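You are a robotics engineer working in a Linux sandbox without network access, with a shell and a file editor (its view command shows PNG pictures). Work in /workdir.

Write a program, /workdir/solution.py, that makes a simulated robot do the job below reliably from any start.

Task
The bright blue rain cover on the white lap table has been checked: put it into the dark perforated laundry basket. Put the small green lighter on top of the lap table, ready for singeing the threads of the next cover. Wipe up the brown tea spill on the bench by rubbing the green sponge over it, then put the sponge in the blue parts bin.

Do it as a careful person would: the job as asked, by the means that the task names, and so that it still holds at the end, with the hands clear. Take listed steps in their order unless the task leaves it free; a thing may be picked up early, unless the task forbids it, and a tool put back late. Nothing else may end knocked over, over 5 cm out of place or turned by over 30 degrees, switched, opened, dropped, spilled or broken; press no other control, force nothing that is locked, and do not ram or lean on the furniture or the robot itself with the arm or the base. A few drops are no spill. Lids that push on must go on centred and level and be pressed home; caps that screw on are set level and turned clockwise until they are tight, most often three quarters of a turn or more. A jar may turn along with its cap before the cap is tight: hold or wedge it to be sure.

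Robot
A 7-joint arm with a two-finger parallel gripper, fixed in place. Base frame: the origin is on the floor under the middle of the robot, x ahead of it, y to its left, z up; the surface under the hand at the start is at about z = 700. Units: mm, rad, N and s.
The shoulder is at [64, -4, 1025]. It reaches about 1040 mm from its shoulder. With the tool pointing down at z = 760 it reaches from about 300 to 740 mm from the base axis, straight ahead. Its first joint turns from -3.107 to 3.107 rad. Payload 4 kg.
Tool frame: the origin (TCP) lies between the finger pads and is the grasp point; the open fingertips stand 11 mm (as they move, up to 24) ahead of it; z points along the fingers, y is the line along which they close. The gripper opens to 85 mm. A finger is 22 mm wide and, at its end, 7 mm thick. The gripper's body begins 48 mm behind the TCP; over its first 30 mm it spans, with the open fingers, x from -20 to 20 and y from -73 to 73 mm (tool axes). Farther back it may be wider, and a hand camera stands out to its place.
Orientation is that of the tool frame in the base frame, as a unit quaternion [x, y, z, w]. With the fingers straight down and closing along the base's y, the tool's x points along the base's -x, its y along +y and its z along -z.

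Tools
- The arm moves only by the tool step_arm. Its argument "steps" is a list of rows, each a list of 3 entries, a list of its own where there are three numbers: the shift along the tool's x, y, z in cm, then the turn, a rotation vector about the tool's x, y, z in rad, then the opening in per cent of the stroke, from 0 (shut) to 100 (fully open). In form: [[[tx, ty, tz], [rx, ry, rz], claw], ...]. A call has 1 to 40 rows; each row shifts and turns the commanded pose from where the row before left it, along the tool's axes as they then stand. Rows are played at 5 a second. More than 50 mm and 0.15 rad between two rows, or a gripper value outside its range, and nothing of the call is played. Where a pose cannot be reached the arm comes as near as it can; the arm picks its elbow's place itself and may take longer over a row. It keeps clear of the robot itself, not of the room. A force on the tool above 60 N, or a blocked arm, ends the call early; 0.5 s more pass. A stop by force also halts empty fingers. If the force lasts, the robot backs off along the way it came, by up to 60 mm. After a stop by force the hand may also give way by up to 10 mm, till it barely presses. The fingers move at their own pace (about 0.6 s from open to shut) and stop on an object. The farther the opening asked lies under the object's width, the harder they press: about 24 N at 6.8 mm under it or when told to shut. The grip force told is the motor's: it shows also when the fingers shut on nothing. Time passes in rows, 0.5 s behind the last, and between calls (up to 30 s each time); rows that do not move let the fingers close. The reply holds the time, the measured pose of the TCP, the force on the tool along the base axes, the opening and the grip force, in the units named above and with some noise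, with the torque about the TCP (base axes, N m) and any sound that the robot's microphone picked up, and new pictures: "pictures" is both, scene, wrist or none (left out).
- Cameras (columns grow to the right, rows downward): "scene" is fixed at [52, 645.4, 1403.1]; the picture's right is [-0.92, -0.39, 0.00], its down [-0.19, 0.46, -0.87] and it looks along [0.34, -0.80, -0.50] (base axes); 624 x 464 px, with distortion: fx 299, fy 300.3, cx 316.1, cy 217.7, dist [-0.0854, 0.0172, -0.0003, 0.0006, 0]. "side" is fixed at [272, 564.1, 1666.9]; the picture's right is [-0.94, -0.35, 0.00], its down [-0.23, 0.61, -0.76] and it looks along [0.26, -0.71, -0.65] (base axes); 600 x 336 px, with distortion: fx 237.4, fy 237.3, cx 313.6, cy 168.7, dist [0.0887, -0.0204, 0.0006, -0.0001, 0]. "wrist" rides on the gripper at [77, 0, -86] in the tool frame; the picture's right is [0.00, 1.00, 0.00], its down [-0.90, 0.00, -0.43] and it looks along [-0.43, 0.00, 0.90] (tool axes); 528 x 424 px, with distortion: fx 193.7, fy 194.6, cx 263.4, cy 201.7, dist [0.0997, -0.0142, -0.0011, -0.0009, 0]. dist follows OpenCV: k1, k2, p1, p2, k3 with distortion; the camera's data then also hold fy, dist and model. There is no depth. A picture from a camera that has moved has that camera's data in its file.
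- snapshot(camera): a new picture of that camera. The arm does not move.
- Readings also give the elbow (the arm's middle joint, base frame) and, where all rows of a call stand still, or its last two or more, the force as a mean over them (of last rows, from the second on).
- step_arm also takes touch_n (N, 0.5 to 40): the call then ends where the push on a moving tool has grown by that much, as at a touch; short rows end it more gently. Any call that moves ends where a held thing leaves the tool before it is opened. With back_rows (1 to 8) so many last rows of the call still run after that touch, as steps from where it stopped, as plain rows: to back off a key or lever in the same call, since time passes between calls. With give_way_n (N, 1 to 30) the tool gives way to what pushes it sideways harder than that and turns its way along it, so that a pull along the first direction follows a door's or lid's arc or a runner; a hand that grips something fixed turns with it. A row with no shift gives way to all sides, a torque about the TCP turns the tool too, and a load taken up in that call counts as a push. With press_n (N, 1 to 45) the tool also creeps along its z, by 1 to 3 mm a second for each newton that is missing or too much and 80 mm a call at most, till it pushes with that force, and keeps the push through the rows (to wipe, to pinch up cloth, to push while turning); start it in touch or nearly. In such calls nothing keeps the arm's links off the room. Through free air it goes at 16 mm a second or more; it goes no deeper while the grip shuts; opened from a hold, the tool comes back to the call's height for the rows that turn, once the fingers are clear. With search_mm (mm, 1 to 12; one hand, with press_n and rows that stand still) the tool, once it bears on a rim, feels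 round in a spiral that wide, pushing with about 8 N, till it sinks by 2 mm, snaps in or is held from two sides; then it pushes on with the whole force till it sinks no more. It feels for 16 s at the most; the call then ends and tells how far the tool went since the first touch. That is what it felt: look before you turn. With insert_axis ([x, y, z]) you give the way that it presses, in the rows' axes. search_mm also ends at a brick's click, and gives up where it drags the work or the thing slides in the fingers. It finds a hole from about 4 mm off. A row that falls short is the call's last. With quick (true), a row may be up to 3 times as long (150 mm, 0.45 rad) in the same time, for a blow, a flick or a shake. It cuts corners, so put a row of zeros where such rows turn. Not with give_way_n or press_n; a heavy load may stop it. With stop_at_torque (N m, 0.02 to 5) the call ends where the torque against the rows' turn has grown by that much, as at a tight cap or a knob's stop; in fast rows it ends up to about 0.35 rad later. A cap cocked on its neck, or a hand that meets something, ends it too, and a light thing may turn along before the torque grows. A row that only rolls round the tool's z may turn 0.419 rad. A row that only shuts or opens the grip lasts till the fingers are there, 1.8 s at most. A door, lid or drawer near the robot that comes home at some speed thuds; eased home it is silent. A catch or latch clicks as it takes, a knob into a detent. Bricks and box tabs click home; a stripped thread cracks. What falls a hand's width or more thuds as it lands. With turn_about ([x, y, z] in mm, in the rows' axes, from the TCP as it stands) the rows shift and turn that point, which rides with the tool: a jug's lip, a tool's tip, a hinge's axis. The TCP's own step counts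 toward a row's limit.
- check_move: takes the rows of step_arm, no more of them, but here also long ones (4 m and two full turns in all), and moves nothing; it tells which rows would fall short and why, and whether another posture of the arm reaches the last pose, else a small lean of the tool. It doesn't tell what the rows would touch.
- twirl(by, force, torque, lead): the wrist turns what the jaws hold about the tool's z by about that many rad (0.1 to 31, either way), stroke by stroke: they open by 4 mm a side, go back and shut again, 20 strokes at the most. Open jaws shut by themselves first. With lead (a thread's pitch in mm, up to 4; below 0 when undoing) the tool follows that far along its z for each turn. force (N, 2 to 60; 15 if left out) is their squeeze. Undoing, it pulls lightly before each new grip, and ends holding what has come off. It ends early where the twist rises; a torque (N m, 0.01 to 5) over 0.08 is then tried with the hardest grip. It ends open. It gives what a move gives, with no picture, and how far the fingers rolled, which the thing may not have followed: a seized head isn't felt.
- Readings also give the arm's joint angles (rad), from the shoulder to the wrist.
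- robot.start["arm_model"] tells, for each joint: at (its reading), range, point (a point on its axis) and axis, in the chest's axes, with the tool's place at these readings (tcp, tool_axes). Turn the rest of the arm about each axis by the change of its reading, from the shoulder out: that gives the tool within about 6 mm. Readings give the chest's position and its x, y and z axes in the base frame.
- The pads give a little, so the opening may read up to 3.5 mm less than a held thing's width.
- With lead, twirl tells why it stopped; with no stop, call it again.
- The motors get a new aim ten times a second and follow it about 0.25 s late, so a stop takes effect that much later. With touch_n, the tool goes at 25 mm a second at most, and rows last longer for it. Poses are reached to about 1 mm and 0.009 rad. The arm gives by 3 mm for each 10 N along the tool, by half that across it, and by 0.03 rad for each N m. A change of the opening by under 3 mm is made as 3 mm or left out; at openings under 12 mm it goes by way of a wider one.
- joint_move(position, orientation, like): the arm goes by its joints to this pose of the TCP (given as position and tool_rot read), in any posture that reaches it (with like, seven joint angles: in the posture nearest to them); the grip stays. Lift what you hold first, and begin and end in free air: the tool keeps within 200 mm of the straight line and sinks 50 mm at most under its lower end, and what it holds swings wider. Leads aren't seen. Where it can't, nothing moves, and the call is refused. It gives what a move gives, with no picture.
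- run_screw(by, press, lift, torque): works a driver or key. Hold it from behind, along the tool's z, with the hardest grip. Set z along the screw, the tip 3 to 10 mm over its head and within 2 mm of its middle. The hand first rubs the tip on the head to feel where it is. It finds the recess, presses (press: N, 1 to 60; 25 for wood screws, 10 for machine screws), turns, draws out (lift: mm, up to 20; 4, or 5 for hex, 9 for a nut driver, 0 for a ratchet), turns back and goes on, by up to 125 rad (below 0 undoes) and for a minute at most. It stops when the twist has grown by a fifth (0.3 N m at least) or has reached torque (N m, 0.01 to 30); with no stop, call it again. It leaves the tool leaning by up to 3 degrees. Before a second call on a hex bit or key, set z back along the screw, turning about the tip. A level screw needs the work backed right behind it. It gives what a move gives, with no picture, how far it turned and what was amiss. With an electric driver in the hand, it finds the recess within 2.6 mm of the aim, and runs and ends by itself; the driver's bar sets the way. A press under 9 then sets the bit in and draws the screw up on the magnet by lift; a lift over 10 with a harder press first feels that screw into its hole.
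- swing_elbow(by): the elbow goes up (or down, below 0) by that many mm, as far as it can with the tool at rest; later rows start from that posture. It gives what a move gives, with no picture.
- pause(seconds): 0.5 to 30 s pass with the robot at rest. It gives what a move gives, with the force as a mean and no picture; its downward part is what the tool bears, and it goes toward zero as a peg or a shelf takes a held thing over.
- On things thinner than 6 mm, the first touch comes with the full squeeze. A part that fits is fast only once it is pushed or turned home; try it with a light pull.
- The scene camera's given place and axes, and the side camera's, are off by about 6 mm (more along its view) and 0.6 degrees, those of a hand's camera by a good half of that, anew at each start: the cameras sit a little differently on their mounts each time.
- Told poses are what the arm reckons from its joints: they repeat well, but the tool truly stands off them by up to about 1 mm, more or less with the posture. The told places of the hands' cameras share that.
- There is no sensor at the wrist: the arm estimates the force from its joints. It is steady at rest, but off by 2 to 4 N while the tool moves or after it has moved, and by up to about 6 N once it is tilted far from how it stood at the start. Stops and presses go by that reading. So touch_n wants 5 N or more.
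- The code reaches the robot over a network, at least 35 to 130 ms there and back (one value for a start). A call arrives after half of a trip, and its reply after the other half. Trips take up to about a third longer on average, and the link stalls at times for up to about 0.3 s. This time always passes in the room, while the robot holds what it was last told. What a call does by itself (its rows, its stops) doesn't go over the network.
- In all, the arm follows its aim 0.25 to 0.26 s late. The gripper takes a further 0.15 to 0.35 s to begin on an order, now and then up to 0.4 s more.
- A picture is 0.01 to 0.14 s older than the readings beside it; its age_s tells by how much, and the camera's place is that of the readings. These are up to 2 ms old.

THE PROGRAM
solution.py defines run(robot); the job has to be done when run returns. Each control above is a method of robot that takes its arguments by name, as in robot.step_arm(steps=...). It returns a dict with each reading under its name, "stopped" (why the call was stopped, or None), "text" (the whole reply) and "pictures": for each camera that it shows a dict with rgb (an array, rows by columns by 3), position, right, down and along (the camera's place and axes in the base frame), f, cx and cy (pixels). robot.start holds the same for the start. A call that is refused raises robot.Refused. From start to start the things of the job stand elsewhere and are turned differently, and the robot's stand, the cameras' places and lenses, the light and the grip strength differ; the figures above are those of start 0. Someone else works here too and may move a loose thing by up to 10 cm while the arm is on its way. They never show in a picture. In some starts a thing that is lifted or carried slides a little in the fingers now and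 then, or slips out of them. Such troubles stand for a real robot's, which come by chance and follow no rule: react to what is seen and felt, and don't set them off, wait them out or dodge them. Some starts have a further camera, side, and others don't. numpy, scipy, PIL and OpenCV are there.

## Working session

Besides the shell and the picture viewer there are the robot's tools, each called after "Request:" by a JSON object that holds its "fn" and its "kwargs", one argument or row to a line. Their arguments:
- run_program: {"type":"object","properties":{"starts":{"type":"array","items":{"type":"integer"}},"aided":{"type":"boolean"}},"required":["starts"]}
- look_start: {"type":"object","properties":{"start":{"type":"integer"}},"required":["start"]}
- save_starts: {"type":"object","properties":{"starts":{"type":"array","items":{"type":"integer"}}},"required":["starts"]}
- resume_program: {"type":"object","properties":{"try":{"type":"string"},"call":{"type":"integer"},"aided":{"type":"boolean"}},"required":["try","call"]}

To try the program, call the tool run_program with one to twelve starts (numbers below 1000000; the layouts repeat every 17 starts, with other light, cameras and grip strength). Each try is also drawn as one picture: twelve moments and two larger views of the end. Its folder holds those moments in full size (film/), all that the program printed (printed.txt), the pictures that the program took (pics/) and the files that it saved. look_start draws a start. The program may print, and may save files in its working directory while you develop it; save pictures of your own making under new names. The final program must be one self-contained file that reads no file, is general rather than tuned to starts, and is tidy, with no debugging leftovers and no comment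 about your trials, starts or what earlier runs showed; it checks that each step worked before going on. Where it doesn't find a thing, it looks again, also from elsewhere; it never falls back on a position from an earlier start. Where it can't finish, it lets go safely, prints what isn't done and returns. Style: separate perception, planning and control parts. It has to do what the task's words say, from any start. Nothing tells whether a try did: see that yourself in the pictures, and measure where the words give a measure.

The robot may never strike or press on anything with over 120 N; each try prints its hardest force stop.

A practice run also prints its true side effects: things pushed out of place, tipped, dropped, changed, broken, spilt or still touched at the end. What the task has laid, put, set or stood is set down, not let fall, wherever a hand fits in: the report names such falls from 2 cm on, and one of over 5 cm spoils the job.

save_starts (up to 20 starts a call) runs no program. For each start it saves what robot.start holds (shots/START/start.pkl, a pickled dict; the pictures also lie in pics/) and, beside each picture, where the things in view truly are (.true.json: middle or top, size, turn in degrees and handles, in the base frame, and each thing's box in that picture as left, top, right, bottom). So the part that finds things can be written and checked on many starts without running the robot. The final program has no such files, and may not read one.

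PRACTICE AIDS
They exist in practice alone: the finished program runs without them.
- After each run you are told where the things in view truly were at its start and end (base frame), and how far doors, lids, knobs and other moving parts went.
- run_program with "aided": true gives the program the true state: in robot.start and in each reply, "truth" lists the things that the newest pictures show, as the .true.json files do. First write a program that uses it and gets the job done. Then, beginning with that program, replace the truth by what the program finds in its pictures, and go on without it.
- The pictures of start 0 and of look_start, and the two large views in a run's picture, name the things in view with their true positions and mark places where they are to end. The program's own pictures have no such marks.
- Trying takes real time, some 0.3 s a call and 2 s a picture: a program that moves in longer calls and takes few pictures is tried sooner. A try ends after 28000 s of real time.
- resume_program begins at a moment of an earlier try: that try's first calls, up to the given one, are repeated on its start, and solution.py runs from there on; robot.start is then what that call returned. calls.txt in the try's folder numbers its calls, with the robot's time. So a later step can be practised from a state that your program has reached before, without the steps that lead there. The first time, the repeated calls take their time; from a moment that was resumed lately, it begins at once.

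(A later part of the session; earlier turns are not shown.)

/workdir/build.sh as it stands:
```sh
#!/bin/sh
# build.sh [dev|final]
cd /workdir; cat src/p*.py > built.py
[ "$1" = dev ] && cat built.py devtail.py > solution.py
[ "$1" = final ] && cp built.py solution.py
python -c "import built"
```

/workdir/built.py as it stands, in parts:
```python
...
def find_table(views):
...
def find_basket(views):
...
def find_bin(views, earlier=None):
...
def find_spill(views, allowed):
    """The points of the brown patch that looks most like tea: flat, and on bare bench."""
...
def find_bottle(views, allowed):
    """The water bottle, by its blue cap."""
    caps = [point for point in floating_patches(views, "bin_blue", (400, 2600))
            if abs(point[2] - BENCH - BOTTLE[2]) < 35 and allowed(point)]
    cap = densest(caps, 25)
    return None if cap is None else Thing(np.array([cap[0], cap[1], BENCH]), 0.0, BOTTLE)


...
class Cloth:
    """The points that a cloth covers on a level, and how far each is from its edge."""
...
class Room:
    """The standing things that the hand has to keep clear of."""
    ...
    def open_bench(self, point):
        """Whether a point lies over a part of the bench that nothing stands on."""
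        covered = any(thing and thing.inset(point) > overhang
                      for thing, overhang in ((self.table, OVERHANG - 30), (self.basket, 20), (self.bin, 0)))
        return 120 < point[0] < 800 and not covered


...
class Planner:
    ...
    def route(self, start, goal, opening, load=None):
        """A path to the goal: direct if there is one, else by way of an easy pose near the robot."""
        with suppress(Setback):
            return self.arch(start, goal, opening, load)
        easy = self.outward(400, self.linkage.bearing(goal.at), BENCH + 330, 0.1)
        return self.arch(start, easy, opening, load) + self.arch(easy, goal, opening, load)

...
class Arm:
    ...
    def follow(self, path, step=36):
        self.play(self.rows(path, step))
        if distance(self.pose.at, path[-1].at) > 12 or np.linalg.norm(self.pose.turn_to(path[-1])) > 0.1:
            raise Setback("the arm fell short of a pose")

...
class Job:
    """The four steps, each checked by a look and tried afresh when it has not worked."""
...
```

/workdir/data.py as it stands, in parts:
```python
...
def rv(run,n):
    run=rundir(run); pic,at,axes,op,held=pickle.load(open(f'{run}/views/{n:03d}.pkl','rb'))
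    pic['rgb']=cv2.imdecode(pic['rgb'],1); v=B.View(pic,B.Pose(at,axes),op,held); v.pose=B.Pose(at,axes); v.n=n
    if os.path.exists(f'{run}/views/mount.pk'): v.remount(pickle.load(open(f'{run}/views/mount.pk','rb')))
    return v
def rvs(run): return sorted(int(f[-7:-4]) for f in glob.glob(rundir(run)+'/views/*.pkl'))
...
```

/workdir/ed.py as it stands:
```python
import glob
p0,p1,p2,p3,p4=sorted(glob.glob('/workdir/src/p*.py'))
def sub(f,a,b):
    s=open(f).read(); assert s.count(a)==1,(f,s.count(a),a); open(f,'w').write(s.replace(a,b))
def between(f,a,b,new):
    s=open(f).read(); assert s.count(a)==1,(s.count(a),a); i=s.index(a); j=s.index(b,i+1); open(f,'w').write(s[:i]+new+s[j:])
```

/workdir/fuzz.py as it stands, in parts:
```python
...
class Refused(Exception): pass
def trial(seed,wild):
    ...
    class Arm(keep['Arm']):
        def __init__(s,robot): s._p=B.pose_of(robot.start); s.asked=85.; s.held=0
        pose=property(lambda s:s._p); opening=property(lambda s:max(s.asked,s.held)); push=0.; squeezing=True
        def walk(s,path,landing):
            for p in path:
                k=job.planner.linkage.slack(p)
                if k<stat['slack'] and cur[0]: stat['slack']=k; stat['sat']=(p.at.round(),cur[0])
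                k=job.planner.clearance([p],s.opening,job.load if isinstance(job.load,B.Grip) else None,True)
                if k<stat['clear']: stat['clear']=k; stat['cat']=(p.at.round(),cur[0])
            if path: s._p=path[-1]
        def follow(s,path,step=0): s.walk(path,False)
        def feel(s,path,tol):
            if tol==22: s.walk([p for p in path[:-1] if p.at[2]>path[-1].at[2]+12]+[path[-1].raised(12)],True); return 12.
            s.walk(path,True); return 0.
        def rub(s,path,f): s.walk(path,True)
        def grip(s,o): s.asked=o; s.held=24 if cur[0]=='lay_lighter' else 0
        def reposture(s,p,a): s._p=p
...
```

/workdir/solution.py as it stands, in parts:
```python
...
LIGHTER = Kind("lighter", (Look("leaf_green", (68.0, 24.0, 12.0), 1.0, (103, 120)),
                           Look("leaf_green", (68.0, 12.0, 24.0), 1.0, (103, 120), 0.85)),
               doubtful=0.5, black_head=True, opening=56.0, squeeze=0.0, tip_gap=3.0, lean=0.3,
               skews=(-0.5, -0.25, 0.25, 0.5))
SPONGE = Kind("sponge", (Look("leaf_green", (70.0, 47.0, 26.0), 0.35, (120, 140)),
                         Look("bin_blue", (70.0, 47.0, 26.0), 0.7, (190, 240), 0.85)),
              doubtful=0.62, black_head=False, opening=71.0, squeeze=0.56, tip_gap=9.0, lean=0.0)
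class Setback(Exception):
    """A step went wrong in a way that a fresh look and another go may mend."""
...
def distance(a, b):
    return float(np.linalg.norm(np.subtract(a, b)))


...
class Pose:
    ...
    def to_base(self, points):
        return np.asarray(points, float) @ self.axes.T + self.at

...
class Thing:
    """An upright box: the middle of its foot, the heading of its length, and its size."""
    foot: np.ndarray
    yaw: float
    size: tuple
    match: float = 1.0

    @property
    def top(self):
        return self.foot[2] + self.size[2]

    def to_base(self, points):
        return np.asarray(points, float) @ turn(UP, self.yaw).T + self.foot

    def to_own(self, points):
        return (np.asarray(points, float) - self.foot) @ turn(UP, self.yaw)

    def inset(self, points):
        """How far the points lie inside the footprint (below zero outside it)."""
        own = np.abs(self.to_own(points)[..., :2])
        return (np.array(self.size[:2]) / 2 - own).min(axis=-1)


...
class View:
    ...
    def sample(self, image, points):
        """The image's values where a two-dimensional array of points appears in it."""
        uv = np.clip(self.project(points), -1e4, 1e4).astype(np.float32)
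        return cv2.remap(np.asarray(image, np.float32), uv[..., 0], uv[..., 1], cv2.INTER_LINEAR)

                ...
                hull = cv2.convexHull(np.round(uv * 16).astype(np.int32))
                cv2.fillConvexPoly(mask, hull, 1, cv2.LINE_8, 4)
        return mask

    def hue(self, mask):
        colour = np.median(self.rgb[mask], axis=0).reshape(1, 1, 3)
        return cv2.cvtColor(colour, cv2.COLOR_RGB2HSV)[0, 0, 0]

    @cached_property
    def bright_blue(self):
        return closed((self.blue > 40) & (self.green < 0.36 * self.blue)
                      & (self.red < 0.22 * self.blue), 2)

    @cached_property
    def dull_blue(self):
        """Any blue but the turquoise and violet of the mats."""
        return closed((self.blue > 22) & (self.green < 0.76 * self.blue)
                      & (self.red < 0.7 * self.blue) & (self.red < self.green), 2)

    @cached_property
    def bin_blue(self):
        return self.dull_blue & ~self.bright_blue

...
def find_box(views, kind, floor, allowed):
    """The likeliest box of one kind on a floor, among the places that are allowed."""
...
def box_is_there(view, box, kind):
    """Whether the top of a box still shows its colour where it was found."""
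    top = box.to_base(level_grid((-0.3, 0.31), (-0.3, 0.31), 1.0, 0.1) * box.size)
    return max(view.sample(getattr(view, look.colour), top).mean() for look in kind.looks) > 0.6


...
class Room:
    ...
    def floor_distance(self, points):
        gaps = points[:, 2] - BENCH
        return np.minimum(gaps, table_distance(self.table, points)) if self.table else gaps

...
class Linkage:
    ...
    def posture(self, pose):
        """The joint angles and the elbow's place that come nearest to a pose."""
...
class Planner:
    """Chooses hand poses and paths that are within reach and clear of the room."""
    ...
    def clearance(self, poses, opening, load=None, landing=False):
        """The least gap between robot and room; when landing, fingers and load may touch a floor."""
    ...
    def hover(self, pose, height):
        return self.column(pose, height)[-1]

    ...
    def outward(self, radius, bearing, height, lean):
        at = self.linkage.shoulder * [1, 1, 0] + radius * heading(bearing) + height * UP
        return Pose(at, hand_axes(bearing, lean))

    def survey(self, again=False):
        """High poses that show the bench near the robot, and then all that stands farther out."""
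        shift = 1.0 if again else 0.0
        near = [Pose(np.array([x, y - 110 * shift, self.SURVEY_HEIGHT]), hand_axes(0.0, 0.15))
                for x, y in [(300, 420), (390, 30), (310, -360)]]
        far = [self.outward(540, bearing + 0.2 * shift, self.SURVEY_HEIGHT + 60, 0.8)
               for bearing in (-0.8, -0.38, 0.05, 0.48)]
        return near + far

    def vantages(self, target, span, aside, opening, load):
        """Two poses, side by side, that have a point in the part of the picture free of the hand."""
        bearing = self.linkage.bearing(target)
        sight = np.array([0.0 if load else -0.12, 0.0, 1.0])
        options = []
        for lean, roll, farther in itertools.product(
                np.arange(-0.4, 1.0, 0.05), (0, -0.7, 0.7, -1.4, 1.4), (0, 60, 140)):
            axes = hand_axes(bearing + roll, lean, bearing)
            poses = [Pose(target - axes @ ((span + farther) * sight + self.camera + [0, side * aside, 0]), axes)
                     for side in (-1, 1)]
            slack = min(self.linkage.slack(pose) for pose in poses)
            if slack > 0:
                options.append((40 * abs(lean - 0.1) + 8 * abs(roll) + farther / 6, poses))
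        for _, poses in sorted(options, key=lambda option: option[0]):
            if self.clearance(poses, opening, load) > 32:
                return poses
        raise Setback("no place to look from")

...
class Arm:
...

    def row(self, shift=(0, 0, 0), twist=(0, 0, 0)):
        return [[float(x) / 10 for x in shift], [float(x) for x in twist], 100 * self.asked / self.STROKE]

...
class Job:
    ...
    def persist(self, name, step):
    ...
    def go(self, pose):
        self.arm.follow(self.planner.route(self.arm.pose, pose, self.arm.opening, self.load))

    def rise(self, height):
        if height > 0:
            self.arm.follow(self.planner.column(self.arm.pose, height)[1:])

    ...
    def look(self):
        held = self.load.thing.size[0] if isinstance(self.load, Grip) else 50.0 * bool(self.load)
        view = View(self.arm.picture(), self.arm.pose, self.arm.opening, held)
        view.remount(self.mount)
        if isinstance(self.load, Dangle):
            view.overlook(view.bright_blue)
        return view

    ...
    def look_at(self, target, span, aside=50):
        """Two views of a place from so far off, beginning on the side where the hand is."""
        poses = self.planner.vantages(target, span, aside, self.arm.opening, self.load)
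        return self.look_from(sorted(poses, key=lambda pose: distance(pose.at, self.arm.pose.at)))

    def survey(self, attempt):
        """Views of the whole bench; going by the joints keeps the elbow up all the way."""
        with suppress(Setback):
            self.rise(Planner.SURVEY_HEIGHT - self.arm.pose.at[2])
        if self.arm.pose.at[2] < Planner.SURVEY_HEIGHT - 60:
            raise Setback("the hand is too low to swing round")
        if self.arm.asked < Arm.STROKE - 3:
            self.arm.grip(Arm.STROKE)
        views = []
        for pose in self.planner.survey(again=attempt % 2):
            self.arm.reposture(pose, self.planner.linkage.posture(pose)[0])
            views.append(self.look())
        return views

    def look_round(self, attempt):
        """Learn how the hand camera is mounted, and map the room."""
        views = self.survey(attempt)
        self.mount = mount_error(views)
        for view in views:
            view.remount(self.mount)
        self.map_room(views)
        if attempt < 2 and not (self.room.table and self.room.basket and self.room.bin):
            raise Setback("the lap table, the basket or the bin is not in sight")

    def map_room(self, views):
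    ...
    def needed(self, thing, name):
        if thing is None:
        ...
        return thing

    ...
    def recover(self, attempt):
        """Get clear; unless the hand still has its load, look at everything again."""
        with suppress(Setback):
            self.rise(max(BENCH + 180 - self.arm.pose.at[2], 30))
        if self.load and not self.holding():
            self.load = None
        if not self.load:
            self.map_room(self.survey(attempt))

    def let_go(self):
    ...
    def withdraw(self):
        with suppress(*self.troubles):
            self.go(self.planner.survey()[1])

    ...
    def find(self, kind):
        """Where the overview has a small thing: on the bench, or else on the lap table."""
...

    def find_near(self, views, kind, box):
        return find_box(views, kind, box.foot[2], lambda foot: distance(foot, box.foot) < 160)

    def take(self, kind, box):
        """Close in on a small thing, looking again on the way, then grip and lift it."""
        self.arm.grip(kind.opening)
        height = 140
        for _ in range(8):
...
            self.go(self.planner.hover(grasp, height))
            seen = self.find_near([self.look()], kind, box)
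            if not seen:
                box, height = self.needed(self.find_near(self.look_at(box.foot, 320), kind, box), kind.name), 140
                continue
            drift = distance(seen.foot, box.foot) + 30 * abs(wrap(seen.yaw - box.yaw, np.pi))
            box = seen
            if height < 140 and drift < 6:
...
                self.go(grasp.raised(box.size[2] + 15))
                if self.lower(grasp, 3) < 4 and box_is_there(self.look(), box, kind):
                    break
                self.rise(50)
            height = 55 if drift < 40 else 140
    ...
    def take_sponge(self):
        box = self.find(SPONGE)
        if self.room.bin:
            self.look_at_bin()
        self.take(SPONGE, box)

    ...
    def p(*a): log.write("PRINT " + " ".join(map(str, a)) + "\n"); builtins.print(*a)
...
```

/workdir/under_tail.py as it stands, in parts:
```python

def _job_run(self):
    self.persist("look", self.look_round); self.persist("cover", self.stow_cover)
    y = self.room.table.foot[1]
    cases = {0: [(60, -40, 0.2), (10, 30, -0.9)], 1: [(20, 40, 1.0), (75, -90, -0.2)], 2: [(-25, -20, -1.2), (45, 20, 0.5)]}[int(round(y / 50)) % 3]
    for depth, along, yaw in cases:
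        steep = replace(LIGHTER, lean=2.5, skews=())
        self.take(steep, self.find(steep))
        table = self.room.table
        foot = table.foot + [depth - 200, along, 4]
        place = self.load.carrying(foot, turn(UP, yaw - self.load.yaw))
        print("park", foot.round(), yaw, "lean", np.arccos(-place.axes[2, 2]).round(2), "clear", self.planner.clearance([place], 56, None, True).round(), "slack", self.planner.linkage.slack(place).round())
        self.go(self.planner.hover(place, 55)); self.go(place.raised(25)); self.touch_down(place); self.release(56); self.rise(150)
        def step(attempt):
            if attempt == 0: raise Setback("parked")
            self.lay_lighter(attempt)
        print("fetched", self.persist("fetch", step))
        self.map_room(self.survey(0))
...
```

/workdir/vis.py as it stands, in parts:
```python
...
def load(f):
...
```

```bash
cd /workdir && python - <<'E'
from ed import *
sub(p1,'''    @cached_property
    def tea_brown''','''    @cached_property
    def greenish(self):
        """A lenient test, for what lies in deep shade."""
        return np.maximum(self.red, self.blue) < 0.93 * self.green

    @cached_property
    def tea_brown''')
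sub(p1,'''    return max(view.sample(getattr(view, look.colour), top).mean() for look in kind.looks) > 0.6
''','''    masks = [view.greenish] + [getattr(view, look.colour) for look in kind.looks]
    return max(view.sample(mask, top).mean() for mask in masks) > 0.6
''')
sub(p2,'''            if self.clearance(poses, opening, load) > 32:
''','''            sight_lines = np.vstack([np.linspace(pose.to_base(self.camera), target, 30)[:-4] for pose in poses])
            if self.clearance(poses, opening, load) > 32 and self.room.floor_distance(sight_lines).min() > 10:
''')
sub(p3,'''    def row(self,''','''    @property
    def twisted(self):
        """Whether the elbow has swung far aside, or the wrist has flipped over."""
        angles = np.abs(self.reading["joint angles"])
        return angles[2] > 1.0 or angles[4] > 1.6

    def row(self,''')
between(p4,"    def survey(self, attempt):","    def look_round(",'''    def swing_to(self, pose):
        """Go to a high pose by the joints, which keeps the elbow up all the way."""
        with suppress(Setback):
            self.rise(Planner.SURVEY_HEIGHT - 5 - self.arm.pose.at[2])
        if self.arm.pose.at[2] < Planner.SURVEY_HEIGHT - 60:
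            raise Setback("the hand is too low to swing round")
        self.arm.reposture(pose, self.planner.linkage.posture(pose)[0])

    def untwist(self):
        if self.arm.twisted:
            self.swing_to(self.planner.neutral())

    def survey(self, attempt):
        """Views of the whole bench."""
        views = []
        for pose in self.planner.survey(again=attempt % 2):
            self.swing_to(pose)
            if self.arm.asked < Arm.STROKE - 3:
                self.arm.grip(Arm.STROKE)
            views.append(self.look())
        return views

''')
sub(p4,'''        if not self.load:
            self.map_room(self.survey(attempt))
''','''        if self.load:
            self.untwist()
        else:
            self.map_room(self.survey(attempt))
''')
sub(p4,"self.go(self.planner.survey()[1])","self.go(self.planner.neutral())")
sub(p2,"    def survey(self, again=False):",'''    def neutral(self):
        return self.outward(330, 0.0, self.SURVEY_HEIGHT, 0.15)

    def survey(self, again):''')
between(p4,"    def find_near(self",'''            drift = distance(''','''    def find_again(self, kind, box):
        """Where a small thing is now: as seen from here or, if that leaves doubt, from farther off."""
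        def near(foot):
            return distance(foot, box.foot) < 160

        view = self.look()
        seen = find_box([view], kind, box.foot[2], near)
        if not seen or (distance(seen.foot, box.foot) > 25 and box_is_there(view, box, kind)):
            seen = find_box(self.look_at(box.foot, 320), kind, box.foot[2], near)
        return self.needed(seen, kind.name)

    def take(self, kind, box):
        """Close in on a small thing, looking again on the way, then grip and lift it."""
        self.untwist()
        self.arm.grip(kind.opening)
        height = 140
        for _ in range(8):
            grasp = self.planner.grasp(box, kind, self.arm.pose)
            self.go(self.planner.hover(grasp, height))
            seen = self.find_again(kind, box)
''')
sub(p4,'''        box = self.find(SPONGE)
        if self.room.bin:''','''        box = self.find(SPONGE)
        self.untwist()
        if self.room.bin:''')
sub(p4,'''        self.untwist()
        self.arm.grip(kind.opening)''','''        self.arm.grip(kind.opening)''')
s=open('under_tail.py').read()
s=s.replace("steep = replace(LIGHTER, lean=2.5, skews=())","steep = replace(LIGHTER, lean=1.0, skews=()); self.untwist()")
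s=s.replace("        self.take(steep, self.find(steep))","""        _best = self.planner.best
        self.planner.best = lambda options, *a, **k: _best([o for o in options if -o[0].axes[2, 2] < 0.7], *a, **k)
        self.take(steep, self.find(steep))
        self.planner.best = _best""")
s=s.replace("        self.go(self.planner.hover(place, 55))","        assert self.planner.clearance([place], 56, None, True) > 5\n        self.go(self.planner.hover(place, 55))")
s=s.replace('''        print("fetched", self.persist("fetch", step))''','''        if not self.persist("fetch", step): return
        print("fetched", self.arm.reading["clock"], np.round(self.arm.reading["joint angles"], 2))''')
open('under_tail.py','w').write(s)
s=open('fuzz.py').read().replace("squeezing=True","squeezing=True; twisted=False"); open('fuzz.py','w').write(s)
E
./build.sh dev; python fuzz.py 0 8 2 | cut -c1-250; cat under_tail.py >> solution.py; python -c "import solution"; grep -h "^#" runs/014*/log.txt | grep -o "q\[.*\]" | sed 's/\].*//; s/q\[//' | python -c "
import sys,numpy as np
a=np.abs(np.array([l.split() for l in sys.stdin],float)); print(np.percentile(a,[90,99,100],axis=0).round(2))"
```

```text
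bad 0.0 of 8 tips [0. 0. 0. 0. 0. 0.] clear [11.82 11.82 11.82 11.82 11.82 12.54] t 7.0429346561431885
[[1.04 0.94 0.43 2.42 0.34 1.61 1.18]
 [1.31 1.24 0.78 2.5  0.99 1.83 2.34]
 [1.58 1.25 0.97 2.52 1.1  1.94 2.65]]
```

Request:
{"fn": "run_program", "kwargs": {
  "starts": [71,74,63],
  "aided": true
}}

```text
start 71: the program ran to its end; ended at 402 s after 212 calls; force stops 0; side effects: none; picture: runs/016_start71/film.png
truly, at the start (base frame, mm): bright blue rain cover middle [844.0, 83.0, 960.0], its own corners (two of the hem, then the upper outer ends) [[759.0, 169.0, 967.0], [753.0, 32.0, 959.0], [904.0, -70.0, 971.0], [949.0, 197.0, 959.0]], the middle of its top edge [933.0, 67.0, 953.0], 90% lying open; laundry basket middle [770.0, -615.0, 874.0], turned -90.0 degrees; thread lighter middle [345.0, -48.0, 706.0], turned -87.0 degrees; lap table top top [780.0, -20.0, 950.0], turned -90.0 degrees; scouring sponge middle [330.0, -330.0, 713.0]; parts bin middle [296.0, -549.0, 762.0], turned 31.0 degrees
truly, at the end (base frame, mm): bright blue rain cover middle [729.0, -620.0, 785.0], its own corners (two of the hem, then the upper outer ends) [[679.0, -556.0, 815.0], [690.0, -640.0, 729.0], [727.0, -635.0, 743.0], [828.0, -600.0, 758.0]], the middle of its top edge [799.0, -674.0, 794.0], 38% lying open; laundry basket middle [770.0, -615.0, 874.0], turned -90.0 degrees; thread lighter middle [805.0, 0.0, 956.0], turned 0.0 degrees; lap table top top [780.0, -20.0, 950.0], turned -90.0 degrees; scouring sponge middle [330.0, -330.0, 713.0]; parts bin middle [296.0, -549.0, 762.0], turned 31.0 degrees
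truly, parts that move: left folding leg turns from 0 (shut) to 96 (open) degrees: -0 at the start, -0 to -0 on the way, 0 at the end; right folding leg turns from 0 (shut) to 96 (open) degrees: -0 at the start, -0 to -0 on the way, -0 at the end
park [672. -39. 704.] 0.2 lean 0.99 clear 27.0 slack 93.0
Could not fetch at try 1: parked
fetched 194.5 [ 0.07  0.72  0.66  0.45 -0.54  1.75  0.22]
park [614.  31. 704.] -0.9 lean 1.0 clear 26.0 slack 84.0
Could not fetch at try 1: parked
Could not fetch at try 2: stopped in row 2: the held thing left the tool
fetched 378.4 [-0.11  0.66 -0.07  0.51  0.02  1.68  0.07]

start 74: the program ran to its end; ended at 339 s after 179 calls; force stops 0; side effects: none; picture: runs/016_start74/film.png
truly, at the start (base frame, mm): bright blue rain cover middle [844.0, 183.0, 960.0], its own corners (two of the hem, then the upper outer ends) [[759.0, 270.0, 967.0], [753.0, 132.0, 959.0], [904.0, 30.0, 971.0], [949.0, 297.0, 959.0]], the middle of its top edge [933.0, 167.0, 953.0], 90% lying open; laundry basket middle [770.0, -515.0, 874.0], turned -90.0 degrees; thread lighter middle [441.0, 208.0, 706.0], turned -85.0 degrees; lap table top top [780.0, 80.0, 950.0], turned -90.0 degrees; scouring sponge middle [330.0, -230.0, 713.0]; parts bin middle [312.0, -400.0, 762.0], turned 71.0 degrees; bottle cap middle [508.0, -308.0, 891.0], turned 110.0 degrees
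truly, at the end (base frame, mm): bright blue rain cover middle [706.0, -509.0, 780.0], its own corners (two of the hem, then the upper outer ends) [[689.0, -448.0, 747.0], [647.0, -517.0, 777.0], [719.0, -488.0, 740.0], [777.0, -532.0, 757.0]], the middle of its top edge [721.0, -589.0, 795.0], 36% lying open; laundry basket middle [770.0, -515.0, 874.0], turned -90.0 degrees; thread lighter middle [817.0, 102.0, 956.0], turned -172.0 degrees; lap table top top [780.0, 80.0, 950.0], turned -90.0 degrees; scouring sponge middle [330.0, -230.0, 713.0]; parts bin middle [312.0, -400.0, 762.0], turned 71.0 degrees; lap table middle [802.0, 99.0, 931.0], turned -90.0 degrees
truly, parts that move: left folding leg turns from 0 (shut) to 96 (open) degrees: -0 at the start, -0 to 0.2 on the way, 0.2 at the end; right folding leg turns from 0 (shut) to 96 (open) degrees: -0 at the start, -0 to -0 on the way, -0 at the end
park [572.  80. 704.] -1.2 lean 1.0 clear 27.0 slack 42.0
Could not fetch at try 1: parked
fetched 180.0 [ 0.2   0.69 -0.12  0.46  0.12  1.69 -0.12]
park [642. 121. 704.] 0.5 lean 1.0 clear 25.0 slack 87.0
Could not fetch at try 1: parked
fetched 313.2 [ 0.41  0.72  0.76  0.47 -0.56  1.74  0.08]

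start 63: the program ran to its end; ended at 785 s after 352 calls; force stops 0; side effects: none; picture: runs/016_start63/film.png
truly, at the start (base frame, mm): bright blue rain cover middle [844.0, 333.0, 960.0], its own corners (two of the hem, then the upper outer ends) [[759.0, 419.0, 967.0], [753.0, 282.0, 959.0], [904.0, 180.0, 971.0], [949.0, 447.0, 959.0]], the middle of its top edge [933.0, 317.0, 953.0], 90% lying open; laundry basket middle [770.0, -365.0, 874.0], turned -90.0 degrees; thread lighter middle [361.0, 354.0, 706.0], turned -179.0 degrees; lap table top top [780.0, 230.0, 950.0], turned -90.0 degrees; scouring sponge middle [330.0, -80.0, 713.0]; parts bin middle [323.0, -339.0, 762.0], turned -5.0 degrees
truly, at the end (base frame, mm): bright blue rain cover middle [778.0, -391.0, 790.0], its own corners (two of the hem, then the upper outer ends) [[750.0, -354.0, 763.0], [704.0, -407.0, 836.0], [753.0, -347.0, 763.0], [854.0, -389.0, 721.0]], the middle of its top edge [825.0, -449.0, 795.0], 37% lying open; laundry basket middle [770.0, -365.0, 874.0], turned -90.0 degrees; thread lighter middle [804.0, 252.0, 956.0], turned -161.0 degrees; lap table top top [780.0, 230.0, 950.0], turned -90.0 degrees; scouring sponge middle [330.0, -80.0, 713.0]; parts bin middle [323.0, -339.0, 762.0], turned -5.0 degrees; lap table middle [803.0, 249.0, 931.0], turned -90.0 degrees
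truly, parts that move: left folding leg turns from 0 (shut) to 96 (open) degrees: -0 at the start, -0 to 0.2 on the way, 0.2 at the end; right folding leg turns from 0 (shut) to 96 (open) degrees: -0 at the start, -0 to -0 on the way, -0 at the end
park [574. 231. 704.] -1.2 lean 1.0 clear 26.0 slack 24.0
Could not fetch at try 1: parked
Could not fetch at try 2: the lighter does not stay in one place
Could not fetch at try 3: the lighter does not stay in one place
Could not fetch at try 4: the lighter does not stay in one place
fetched 615.6 [ 0.26  0.74 -0.66  0.48  0.56  1.66 -0.23]
park [645. 271. 704.] 0.5 lean 1.0 clear 25.0 slack 97.0
Could not fetch at try 1: parked
fetched 748.3 [ 0.21  0.79 -1.01  0.49 -2.29 -1.7   2.83]
```

```bash
cd /workdir && awk '/parked/{c++} c>=1' runs/016_start63/log.txt | awk '/green_within ->/{f=1} f' | grep -v "snapshot\|MARGIN green" | head -24 | cut -c1-128; echo; grep -B12 "PRINT Could not fetch at try 2" runs/016_start71/log.txt | cut -c1-130
```

```text
  green_within -> False (0.0s)
  find_box -> T([575.5 232.7 700. ] yaw 112 w24.0 m0.71) (0.7s)
#73 step_arm 3 {} t146.0 [701.2, 167.7, 1176.0] F[0.3, -1.3, -0.6] w55.9/0.0 q[ 0.22  0.68 -0.05  0.52  0.01  1.6   0.07] ['mean
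  grasp -> P([571.3 243.4 727.4] z[ 0.26 -0.67 -0.7 ] x[ 0.26 -0.65  0.72]) (0.3s)
#74 step_arm 32 {} t153.3 [521.5, 243.3, 867.2] F[-0.7, -0.5, -2.3] w55.9/0.0 q[ 1.11  0.97  0.47  1.3   0.36  1.29 -2.12] 
  find_box -> T([555.3 168.  700. ] yaw 40 w24.0 m0.56) (0.8s)
  MARGIN box_is_there 1.00
  box_is_there -> True (0.0s)
#76 step_arm 31 {} t161.2 [485.9, 249.2, 926.5] F[-0.7, -0.9, -0.8] w55.9/0.2 q[ 0.51  0.46 -0.05  1.69  0.06  0.85 -0.16] 
#78 step_arm 4 {} t162.8 [527.9, 158.4, 925.1] F[1.3, -0.6, -0.9] w55.9/0.1 q[ 0.26  0.46 -0.06  1.69  0.    0.85  0.1 ] 
  find_box -> T([574.5 231.8 700. ] yaw 111 w24.0 m0.83) (0.1s)
  grasp -> P([570.5 242.6 727.4] z[ 0.25 -0.67 -0.7 ] x[ 0.25 -0.65  0.72]) (0.4s)
#80 step_arm 36 {} t171.2 [522.0, 242.1, 781.1] F[-0.6, -0.8, -2.3] w55.9/0.0 q[ 1.09  1.12  0.45  1.3   0.33  1.18 -2.21] 
  find_box -> T([555.6 171.9 700. ] yaw 35 w24.0 m0.57) (0.7s)
  MARGIN box_is_there 0.49
  box_is_there -> False (0.0s)
  grasp -> P([550.5 168.3 729.1] z[ 0.32  0.22 -0.92] x[0.75 0.53 0.39]) (0.2s)
#82 step_arm 40 {} t181.0 [519.9, 168.5, 870.0] F[0.7, 0.0, -0.4] w55.9/0.0 q[ 0.14  0.46 -0.17  2.04 -0.18  0.28  0.5 ] 
  find_box -> T([574.9 232.7 700. ] yaw 112 w24.0 m0.82) (0.1s)
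  MARGIN box_is_there 1.00
  box_is_there -> True (0.0s)
#84 step_arm 5 {} t182.9 [478.2, 200.1, 929.2] F[0.4, -0.2, -0.2] w55.9/0.0 q[ 0.54  0.42  0.13  1.74 -0.06  0.89 -0.06] 
#86 step_arm 4 {} t184.5 [512.4, 105.7, 929.1] F[-0.7, -1.8, -0.4] w55.9/0.1 q[ 0.31  0.42  0.13  1.74 -0.09  0.9   0.2 ] 
  find_box -> T([574.9 232.4 700. ] yaw 111 w24.0 m0.83) (0.2s)

  find_box -> T([527.6  14.2 700. ] yaw 132 w24.0 m0.86) (0.1s)
  grasp -> P([524.4  17.7 728.9] z[ 0.2  -0.22 -0.96] x[ 0.64 -0.71  0.3 ]) (0.3s)
#171 step_arm 2 {} t335.0 [524.4, 17.3, 755.4] F[-1.0, -0.1, 0.0] w56.4/0.2 q[-0.2   0.84 -0.6   1.96  1.28  0.72 -2.16] 
#172 step_arm 2 {'touch_n': 6.0} t336.6 [524.6, 17.7, 729.1] F[0.3, 1.7, 0.2] w56.4/0.0 q[-0.15  0.89 -0.54  1.97  1.36  0.69 -2.2
#173 snapshot
  MARGIN box_is_there 1.00
  box_is_there -> True (0.0s)
#174 step_arm 3 {} t338.4 [525.1, 17.8, 730.7] F[-0.6, 1.1, 2.9] w24.1/37.1 q[-0.15  0.89 -0.54  1.97  1.37  0.69 -2.26] ['mean fo
#175 step_arm 2 {} t339.4 [525.2, 17.5, 774.3] F[-0.6, 0.8, -0.9] w24.1/36.5 q[-0.21  0.8  -0.62  1.96  1.23  0.75 -2.11] 
  onto_table -> P([809.6   1.3 980.7] z[ 0.31  0.   -0.95] x[0.95 0.   0.31]) (0.2s)
#176 step_arm 20 {} t344.2 [810.3, 2.6, 1019.3] F[-0.7, 0.9, -1.0] w24.1/36.8 q[-0.15  1.07 -0.98  0.4   0.91  1.52 -0.19] 
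#177 step_arm 4 {'touch_n': 6.0} t345.4 [809.5, 0.0, 998.9] F[-0.6, 0.9, -0.3] w0.0/28.5 q[-0.2   1.06 -0.98  0.54  0.91  1.44 -0.
PRINT Could not fetch at try 2: stopped in row 2: the held thing left the tool
```

```bash
cd /workdir && python - <<'E'
from ed import *
sub(p4,'''        view = self.look()
        seen = find_box([view], kind, box.foot[2], near)
        if not seen or (distance(seen.foot, box.foot) > 25 and box_is_there(view, box, kind)):
''','''        seen = find_box([self.look()], kind, box.foot[2], near)
        if not seen or distance(seen.foot, box.foot) > 25:
''')
E
./build.sh dev; sed -n '/^class Job/,$p' src/p4_job.py | sed -n '1,140p'
```

```text
class Job:
    """The four steps, each checked by a look and tried afresh when it has not worked."""

    TRIES = 6
    WIPE_FORCE = 6.0
    PINCH_OPENING = 60.0

    def __init__(self, robot):
        self.arm, self.planner = Arm(robot), Planner(robot.start)
        self.room = self.planner.room
        self.troubles = (Setback, robot.Refused)
        self.mount = np.zeros(6)
        self.overview = []
        self.load = None
        self.spill_place = None
        self.spill = None

    def run(self):
        steps = [("look round", self.look_round),
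                 ("put the rain cover into the laundry basket", self.stow_cover),
                 ("put the lighter on the lap table", self.lay_lighter),
                 ("wipe up the tea spill", self.wipe_spill),
                 ("put the sponge in the parts bin", self.bin_sponge)]
        undone = []
        for name, step in steps:
            if (undone and not self.overview) or not self.persist(name, step):
                undone.append(name)
        self.withdraw()
        print("Not done: " + "; ".join(undone) if undone else "The job is done.")

    def persist(self, name, step):
        for attempt in range(self.TRIES):
            try:
                if attempt and step != self.look_round:
                    self.recover(attempt)
                step(attempt)
                return True
            except self.troubles as trouble:
                print(f"Could not {name} at try {attempt + 1}: {trouble}")
        self.let_go()
        return False

    # ---- Moving and looking

    def go(self, pose):
        self.arm.follow(self.planner.route(self.arm.pose, pose, self.arm.opening, self.load))

    def rise(self, height):
        if height > 0:
            self.arm.follow(self.planner.column(self.arm.pose, height)[1:])

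    def lower(self, pose, tolerance):
        """Go straight down to a pose by touch; tells how far above it the hand came to rest."""
        path = self.planner.column(pose, max(self.arm.pose.at[2] - pose.at[2], 0))[::-1]
        return self.arm.feel(path, tolerance)

    def look(self):
        held = self.load.thing.size[0] if isinstance(self.load, Grip) else 50.0 * bool(self.load)
        view = View(self.arm.picture(), self.arm.pose, self.arm.opening, held)
        view.remount(self.mount)
        if isinstance(self.load, Dangle):
            view.overlook(view.bright_blue)
        return view

    def look_from(self, poses):
        views = []
        for pose in poses:
            self.go(pose)
            views.append(self.look())
        return views

    def look_at(self, target, span, aside=50):
        """Two views of a place from so far off, beginning on the side where the hand is."""
        poses = self.planner.vantages(target, span, aside, self.arm.opening, self.load)
        return self.look_from(sorted(poses, key=lambda pose: distance(pose.at, self.arm.pose.at)))

    def swing_to(self, pose):
        """Go to a high pose by the joints, which keeps the elbow up all the way."""
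        with suppress(Setback):
            self.rise(Planner.SURVEY_HEIGHT - 5 - self.arm.pose.at[2])
        if self.arm.pose.at[2] < Planner.SURVEY_HEIGHT - 60:
            raise Setback("the hand is too low to swing round")
        self.arm.reposture(pose, self.planner.linkage.posture(pose)[0])

    def untwist(self):
        if self.arm.twisted:
            self.swing_to(self.planner.neutral())

    def survey(self, attempt):
        """Views of the whole bench."""
        views = []
        for pose in self.planner.survey(again=attempt % 2):
            self.swing_to(pose)
            if self.arm.asked < Arm.STROKE - 3:
                self.arm.grip(Arm.STROKE)
            views.append(self.look())
        return views

    def look_round(self, attempt):
        """Learn how the hand camera is mounted, and map the room."""
        views = self.survey(attempt)
        self.mount = mount_error(views)
        for view in views:
            view.remount(self.mount)
        self.map_room(views)
        if attempt < 2 and not (self.room.table and self.room.basket and self.room.bin):
            raise Setback("the lap table, the basket or the bin is not in sight")

    def map_room(self, views):
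        room = self.room
        room.table = find_table(views) or room.table
        room.basket = find_basket(views) or room.basket
        room.bin = find_bin(views) or room.bin
        room.bottle = find_bottle(views, room.open_bench) or room.bottle
        spill = find_spill(views, room.open_bench)
        self.spill_place = self.spill_place if spill is None else spill.mean(axis=0)
        self.overview = views

    def needed(self, thing, name):
        if thing is None:
            raise Setback(f"the {name} is not in sight")
        return thing

    # ---- Holding, recovering and letting go

    def holding(self):
        """Whether the load is felt, or, if it is too soft to be felt for sure, seen."""
        return self.arm.squeezing or (bool(self.load.soft_colours) and between_fingers(
            self.look(), self.arm.pose, self.load.soft_colours))

    def check_hold(self):
        if not self.holding():
            raise Setback("the hand is empty")

    def release(self, opening):
        self.arm.grip(opening)
        self.load = None

    def recover(self, attempt):
        """Get clear; unless the hand still has its load, look at everything again."""
```

```bash
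cd /workdir && cat > rig_tail.py <<'E'

def _rig():
    G = globals(); st = dict(job=None, n={})
    def once(key, at=1):
        st["n"][key] = st["n"].get(key, 0) + 1
        return st["n"][key] == at
    def case(): return int(round(st["job"].room.table.foot[1] / 50)) % 3
    _ji = Job.__init__
    def ji(s, r): _ji(s, r); st["job"] = s
    Job.__init__ = ji
    _fc = G["find_cloth"]
    def fc(*a):
        c = _fc(*a)
        if case() == 0 and once("cloth", 2): print("RIG cloth"); c = Cloth(c.points + [-50, -80, 0], c.depth)
        return c
    G["find_cloth"] = fc
    _f = Job.find
    def f(s, kind):
        b = _f(s, kind)
        if case() == 0 and kind is SPONGE and once("sp"): print("RIG sponge"); b = replace(b, foot=b.foot + [40, 85, 0], yaw=b.yaw + 0.6)
        return b
    Job.find = f
    _lb = Job.look_at_bin
    def lb(s):
        r = _lb(s)
        if case() == 0 and s.load and once("bin"): print("RIG bin"); s.room.bin = replace(s.room.bin, foot=s.room.bin.foot + [20, 70, 0])
        if case() == 1 and s.load and once("dropbin"): drop(s)
        return r
    Job.look_at_bin = lb
    def drop(s):
        print("RIG drop", s.arm.pose.at.round()); asked = s.arm.asked; s.arm.grip(85); s.arm.grip(asked)
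    _go = Job.go
    def go(s, pose):
        if isinstance(s.load, Dangle) and case() == 2 and once("cover"):
            path = s.planner.route(s.arm.pose, pose, s.arm.opening, s.load)
            y = s.room.table.foot[1] - 330
            s.arm.follow([p for p in path if p.at[1] > y]); drop(s)
        _go(s, pose)
        if isinstance(s.load, Grip) and s.load.kind is SPONGE and ((case() == 1 and once("g1")) or (case() == 2 and once("g2", 5))): drop(s)
    Job.go = go
_rig()
E
./build.sh dev; cat rig_tail.py >> solution.py; python -c "import solution"
cat > t23.py <<'E'
from data import *
from built import *
np.set_printoptions(precision=0,suppress=True)
for run in sorted(glob.glob('runs/01[124]_start*')):
    vs=[rv(run,n) for n in rvs(run)[:7]]; room=Room(find_table(vs),find_basket(vs),find_bin(vs))
    sh=np.round((room.table.foot-[800,0,700])/50)*50
    sp=find_spill(vs,room.open_bench); bo=find_bottle(vs,room.open_bench); L=find_box(vs,LIGHTER,700,room.open_bench); S=find_box(vs,SPONGE,700,room.open_bench)
    e=[distance(sp.mean(0)-sh,[329,-147,700]),distance(bo.foot-sh,[508,-408,700]),distance(S.foot-sh,[330,-330,700])]
    none=find_box(vs,LIGHTER,700,lambda p:room.open_bench(p) and distance(p,L.foot)>70)
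    if max(e)>12 or L.match<0.65 or L.foot[0]>520 or none: print(run,np.array(e),round(L.match,2),none)
print('ok')
E
nohup python t23.py > a.out 2>&1 &
```

```text
(no output)
```

Request:
{"fn": "run_program", "kwargs": {
  "starts": [72,75,76,74,63],
  "aided": true
}}

```text
start 72: the program ran to its end; ended at 208 s after 115 calls; force stops 0; side effects: none; picture: runs/017_start72/film.png
truly, at the start (base frame, mm): bright blue rain cover middle [844.0, 383.0, 960.0], its own corners (two of the hem, then the upper outer ends) [[759.0, 469.0, 967.0], [753.0, 332.0, 959.0], [904.0, 230.0, 971.0], [949.0, 497.0, 959.0]], the middle of its top edge [933.0, 367.0, 953.0], 90% lying open; laundry basket middle [770.0, -315.0, 874.0], turned -90.0 degrees; thread lighter middle [323.0, 552.0, 706.0], turned -80.0 degrees; lap table top top [780.0, 280.0, 950.0], turned -90.0 degrees; scouring sponge middle [330.0, -30.0, 713.0]; parts bin middle [347.0, -303.0, 762.0], turned -165.0 degrees; bottle cap middle [508.0, -108.0, 891.0], turned 110.0 degrees
truly, at the end (base frame, mm): bright blue rain cover middle [763.0, -337.0, 790.0], its own corners (two of the hem, then the upper outer ends) [[747.0, -271.0, 774.0], [691.0, -353.0, 844.0], [734.0, -308.0, 743.0], [816.0, -361.0, 748.0]], the middle of its top edge [781.0, -396.0, 761.0], 32% lying open; laundry basket middle [770.0, -315.0, 874.0], turned -90.0 degrees; thread lighter middle [755.0, 297.0, 956.0], turned -157.0 degrees; lap table top top [780.0, 280.0, 950.0], turned -90.0 degrees; scouring sponge middle [365.0, -302.0, 717.0]; parts bin middle [347.0, -303.0, 762.0], turned -165.0 degrees; bottle cap middle [508.0, -108.0, 891.0], turned 110.0 degrees; water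 bottle middle [508.0, -108.0, 799.0], turned 110.0 degrees
truly, parts that move: left folding leg turns from 0 (shut) to 96 (open) degrees: -0 at the start, -0 to -0 on the way, 0 at the end; right folding leg turns from 0 (shut) to 96 (open) degrees: -0 at the start, -0 to -0 on the way, -0 at the end
RIG cloth
RIG sponge
RIG bin
Could not put the sponge in the parts bin at try 1: the parts bin has been moved
The job is done.

start 75: the program ran to its end; ended at 442 s after 242 calls; force stops 0; side effects: sponge on the floor; picture: runs/017_start75/film.png
truly, at the start (base frame, mm): bright blue rain cover middle [844.0, 283.0, 960.0], its own corners (two of the hem, then the upper outer ends) [[759.0, 369.0, 967.0], [753.0, 232.0, 959.0], [904.0, 130.0, 971.0], [949.0, 397.0, 959.0]], the middle of its top edge [933.0, 267.0, 953.0], 90% lying open; laundry basket middle [770.0, -415.0, 874.0], turned -90.0 degrees; thread lighter middle [280.0, 294.0, 706.0], turned 154.0 degrees; lap table top top [780.0, 180.0, 950.0], turned -90.0 degrees; scouring sponge middle [330.0, -130.0, 713.0]; parts bin middle [265.0, -280.0, 762.0], turned 26.0 degrees; bottle cap middle [508.0, -208.0, 891.0], turned 110.0 degrees
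truly, at the end (base frame, mm): bright blue rain cover middle [728.0, -439.0, 780.0], its own corners (two of the hem, then the upper outer ends) [[724.0, -375.0, 755.0], [650.0, -464.0, 790.0], [717.0, -417.0, 739.0], [805.0, -489.0, 767.0]], the middle of its top edge [733.0, -497.0, 776.0], 38% lying open; laundry basket middle [770.0, -415.0, 874.0], turned -90.0 degrees; thread lighter middle [806.0, 201.0, 956.0], turned -165.0 degrees; lap table top top [780.0, 180.0, 950.0], turned -90.0 degrees; scouring sponge middle [144.0, -320.0, 13.0]; parts bin middle [265.0, -280.0, 762.0], turned 26.0 degrees; bottle cap middle [508.0, -208.0, 891.0], turned 110.0 degrees
truly, parts that move: left folding leg turns from 0 (shut) to 96 (open) degrees: -0 at the start, -0 to 0.2 on the way, 0.2 at the end; right folding leg turns from 0 (shut) to 96 (open) degrees: -0 at the start, -0 to -0 on the way, -0 at the end
RIG drop [254. -13. 889.]
Could not wipe up the tea spill at try 1: some tea is left
RIG drop [  99. -270. 1064.]
Could not put the sponge in the parts bin at try 1: the sponge is not seen in the parts bin
Could not put the sponge in the parts bin at try 2: the sponge is not in sight
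Could not put the sponge in the parts bin at try 3: the sponge is not in sight
Could not put the sponge in the parts bin at try 4: the sponge is not in sight
Could not put the sponge in the parts bin at try 5: the sponge is not in sight
Could not put the sponge in the parts bin at try 6: the sponge is not in sight
Not done: put the sponge in the parts bin

start 76: the program ran to its end; ended at 418 s after 224 calls; force stops 0; side effects: sponge on the floor; picture: runs/017_start76/film.png
truly, at the start (base frame, mm): bright blue rain cover middle [844.0, 283.0, 960.0], its own corners (two of the hem, then the upper outer ends) [[759.0, 369.0, 967.0], [753.0, 232.0, 959.0], [904.0, 130.0, 971.0], [949.0, 397.0, 959.0]], the middle of its top edge [933.0, 267.0, 953.0], 90% lying open; laundry basket middle [770.0, -415.0, 874.0], turned -90.0 degrees; thread lighter middle [201.0, 403.0, 706.0], turned -105.0 degrees; lap table top top [780.0, 180.0, 950.0], turned -90.0 degrees; scouring sponge middle [330.0, -130.0, 713.0]; parts bin middle [278.0, -324.0, 762.0], turned 60.0 degrees
truly, at the end (base frame, mm): bright blue rain cover middle [768.0, -432.0, 787.0], its own corners (two of the hem, then the upper outer ends) [[728.0, -388.0, 777.0], [708.0, -398.0, 791.0], [732.0, -414.0, 750.0], [841.0, -426.0, 730.0]], the middle of its top edge [827.0, -479.0, 783.0], 37% lying open; laundry basket middle [770.0, -415.0, 874.0], turned -90.0 degrees; thread lighter middle [788.0, 204.0, 956.0], turned -165.0 degrees; lap table top top [780.0, 180.0, 950.0], turned -90.0 degrees; scouring sponge middle [-56.0, -341.0, 13.0]; parts bin middle [278.0, -324.0, 762.0], turned 60.0 degrees; bottle cap middle [508.0, -208.0, 891.0], turned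 110.0 degrees
truly, parts that move: left folding leg turns from 0 (shut) to 96 (open) degrees: -0 at the start, -0 to 0.1 on the way, 0.1 at the end; right folding leg turns from 0 (shut) to 96 (open) degrees: -0 at the start, -0 to 0.1 on the way, 0.1 at the end
RIG drop [252. -13. 890.]
Could not wipe up the tea spill at try 1: some tea is left
RIG drop [ 109. -304. 1064.]
Could not put the sponge in the parts bin at try 1: the sponge is not seen in the parts bin
Could not put the sponge in the parts bin at try 2: the sponge is not in sight
Could not put the sponge in the parts bin at try 3: the sponge is not in sight
Could not put the sponge in the parts bin at try 4: the sponge is not in sight
Could not put the sponge in the parts bin at try 5: it found no way there; nothing moved
Could not put the sponge in the parts bin at try 6: the sponge is not in sight
Not done: put the sponge in the parts bin

start 74: the program ran to its end; ended at 518 s after 304 calls; force stops 0; side effects: none; picture: runs/017_start74/film.png
truly, at the start (base frame, mm): bright blue rain cover middle [844.0, 183.0, 960.0], its own corners (two of the hem, then the upper outer ends) [[759.0, 270.0, 967.0], [753.0, 132.0, 959.0], [904.0, 30.0, 971.0], [949.0, 297.0, 959.0]], the middle of its top edge [933.0, 167.0, 953.0], 90% lying open; laundry basket middle [770.0, -515.0, 874.0], turned -90.0 degrees; thread lighter middle [441.0, 208.0, 706.0], turned -85.0 degrees; lap table top top [780.0, 80.0, 950.0], turned -90.0 degrees; scouring sponge middle [330.0, -230.0, 713.0]; parts bin middle [312.0, -400.0, 762.0], turned 71.0 degrees; bottle cap middle [508.0, -308.0, 891.0], turned 110.0 degrees
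truly, at the end (base frame, mm): bright blue rain cover middle [654.0, -184.0, 731.0], its own corners (two of the hem, then the upper outer ends) [[594.0, -164.0, 705.0], [641.0, -99.0, 747.0], [730.0, -112.0, 749.0], [648.0, -324.0, 722.0]], the middle of its top edge [731.0, -230.0, 727.0], 63% lying open; laundry basket middle [770.0, -515.0, 874.0], turned -90.0 degrees; thread lighter middle [815.0, 101.0, 956.0], turned -172.0 degrees; lap table top top [780.0, 80.0, 950.0], turned -90.0 degrees; scouring sponge middle [303.0, -418.0, 717.0]; parts bin middle [312.0, -400.0, 762.0], turned 71.0 degrees; bottle cap middle [508.0, -308.0, 891.0], turned 110.0 degrees
truly, parts that move: left folding leg turns from 0 (shut) to 96 (open) degrees: -0 at the start, -0 to -0 on the way, 0 at the end; right folding leg turns from 0 (shut) to 96 (open) degrees: -0 at the start, -0 to -0 on the way, -0 at the end
RIG drop [ 605. -230. 1295.]
Could not put the rain cover into the laundry basket at try 1: the hand is empty
Could not put the rain cover into the laundry basket at try 2: no room for the hand
Could not put the rain cover into the laundry basket at try 3: no room for the hand
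Could not put the rain cover into the laundry basket at try 4: no room for the hand
Could not put the rain cover into the laundry basket at try 5: no room for the hand
Could not put the rain cover into the laundry basket at try 6: no room for the hand
RIG drop [268.  15. 838.]
Could not put the sponge in the parts bin at try 1: the sponge is not seen in the parts bin
Not done: put the rain cover into the laundry basket

start 63: the program ran to its end; ended at 473 s after 276 calls; force stops 0; side effects: none; picture: runs/017_start63/film.png
truly, at the start (base frame, mm): bright blue rain cover middle [844.0, 333.0, 960.0], its own corners (two of the hem, then the upper outer ends) [[759.0, 419.0, 967.0], [753.0, 282.0, 959.0], [904.0, 180.0, 971.0], [949.0, 447.0, 959.0]], the middle of its top edge [933.0, 317.0, 953.0], 90% lying open; laundry basket middle [770.0, -365.0, 874.0], turned -90.0 degrees; thread lighter middle [361.0, 354.0, 706.0], turned -179.0 degrees; lap table top top [780.0, 230.0, 950.0], turned -90.0 degrees; scouring sponge middle [330.0, -80.0, 713.0]; parts bin middle [323.0, -339.0, 762.0], turned -5.0 degrees
truly, at the end (base frame, mm): bright blue rain cover middle [633.0, -129.0, 734.0], its own corners (two of the hem, then the upper outer ends) [[631.0, -107.0, 792.0], [535.0, -147.0, 730.0], [626.0, -95.0, 704.0], [738.0, -85.0, 715.0]], the middle of its top edge [689.0, -140.0, 707.0], 34% lying open; laundry basket middle [770.0, -365.0, 874.0], turned -90.0 degrees; thread lighter middle [781.0, 254.0, 956.0], turned -160.0 degrees; lap table top top [780.0, 230.0, 950.0], turned -90.0 degrees; scouring sponge middle [342.0, -340.0, 717.0]; parts bin middle [323.0, -339.0, 762.0], turned -5.0 degrees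; bottle cap middle [508.0, -158.0, 891.0], turned 110.0 degrees; water bottle middle [508.0, -158.0, 799.0], turned 110.0 degrees
truly, parts that move: left folding leg turns from 0 (shut) to 96 (open) degrees: -0 at the start, -0 to -0 on the way, -0 at the end; right folding leg turns from 0 (shut) to 96 (open) degrees: -0 at the start, -0 to -0 on the way, -0 at the end
RIG drop [ 654.  -71. 1285.]
Could not put the rain cover into the laundry basket at try 1: the hand is empty
Could not put the rain cover into the laundry basket at try 2: the cover is not in sight
Could not put the rain cover into the laundry basket at try 3: the cover is not in sight
Could not put the rain cover into the laundry basket at try 4: the cover is not in sight
Could not put the rain cover into the laundry basket at try 5: the cover is not in sight
Could not put the rain cover into the laundry basket at try 6: the cover is not in sight
RIG drop [244. 126. 838.]
Could not put the sponge in the parts bin at try 1: the sponge is not seen in the parts bin
Not done: put the rain cover into the laundry basket
```

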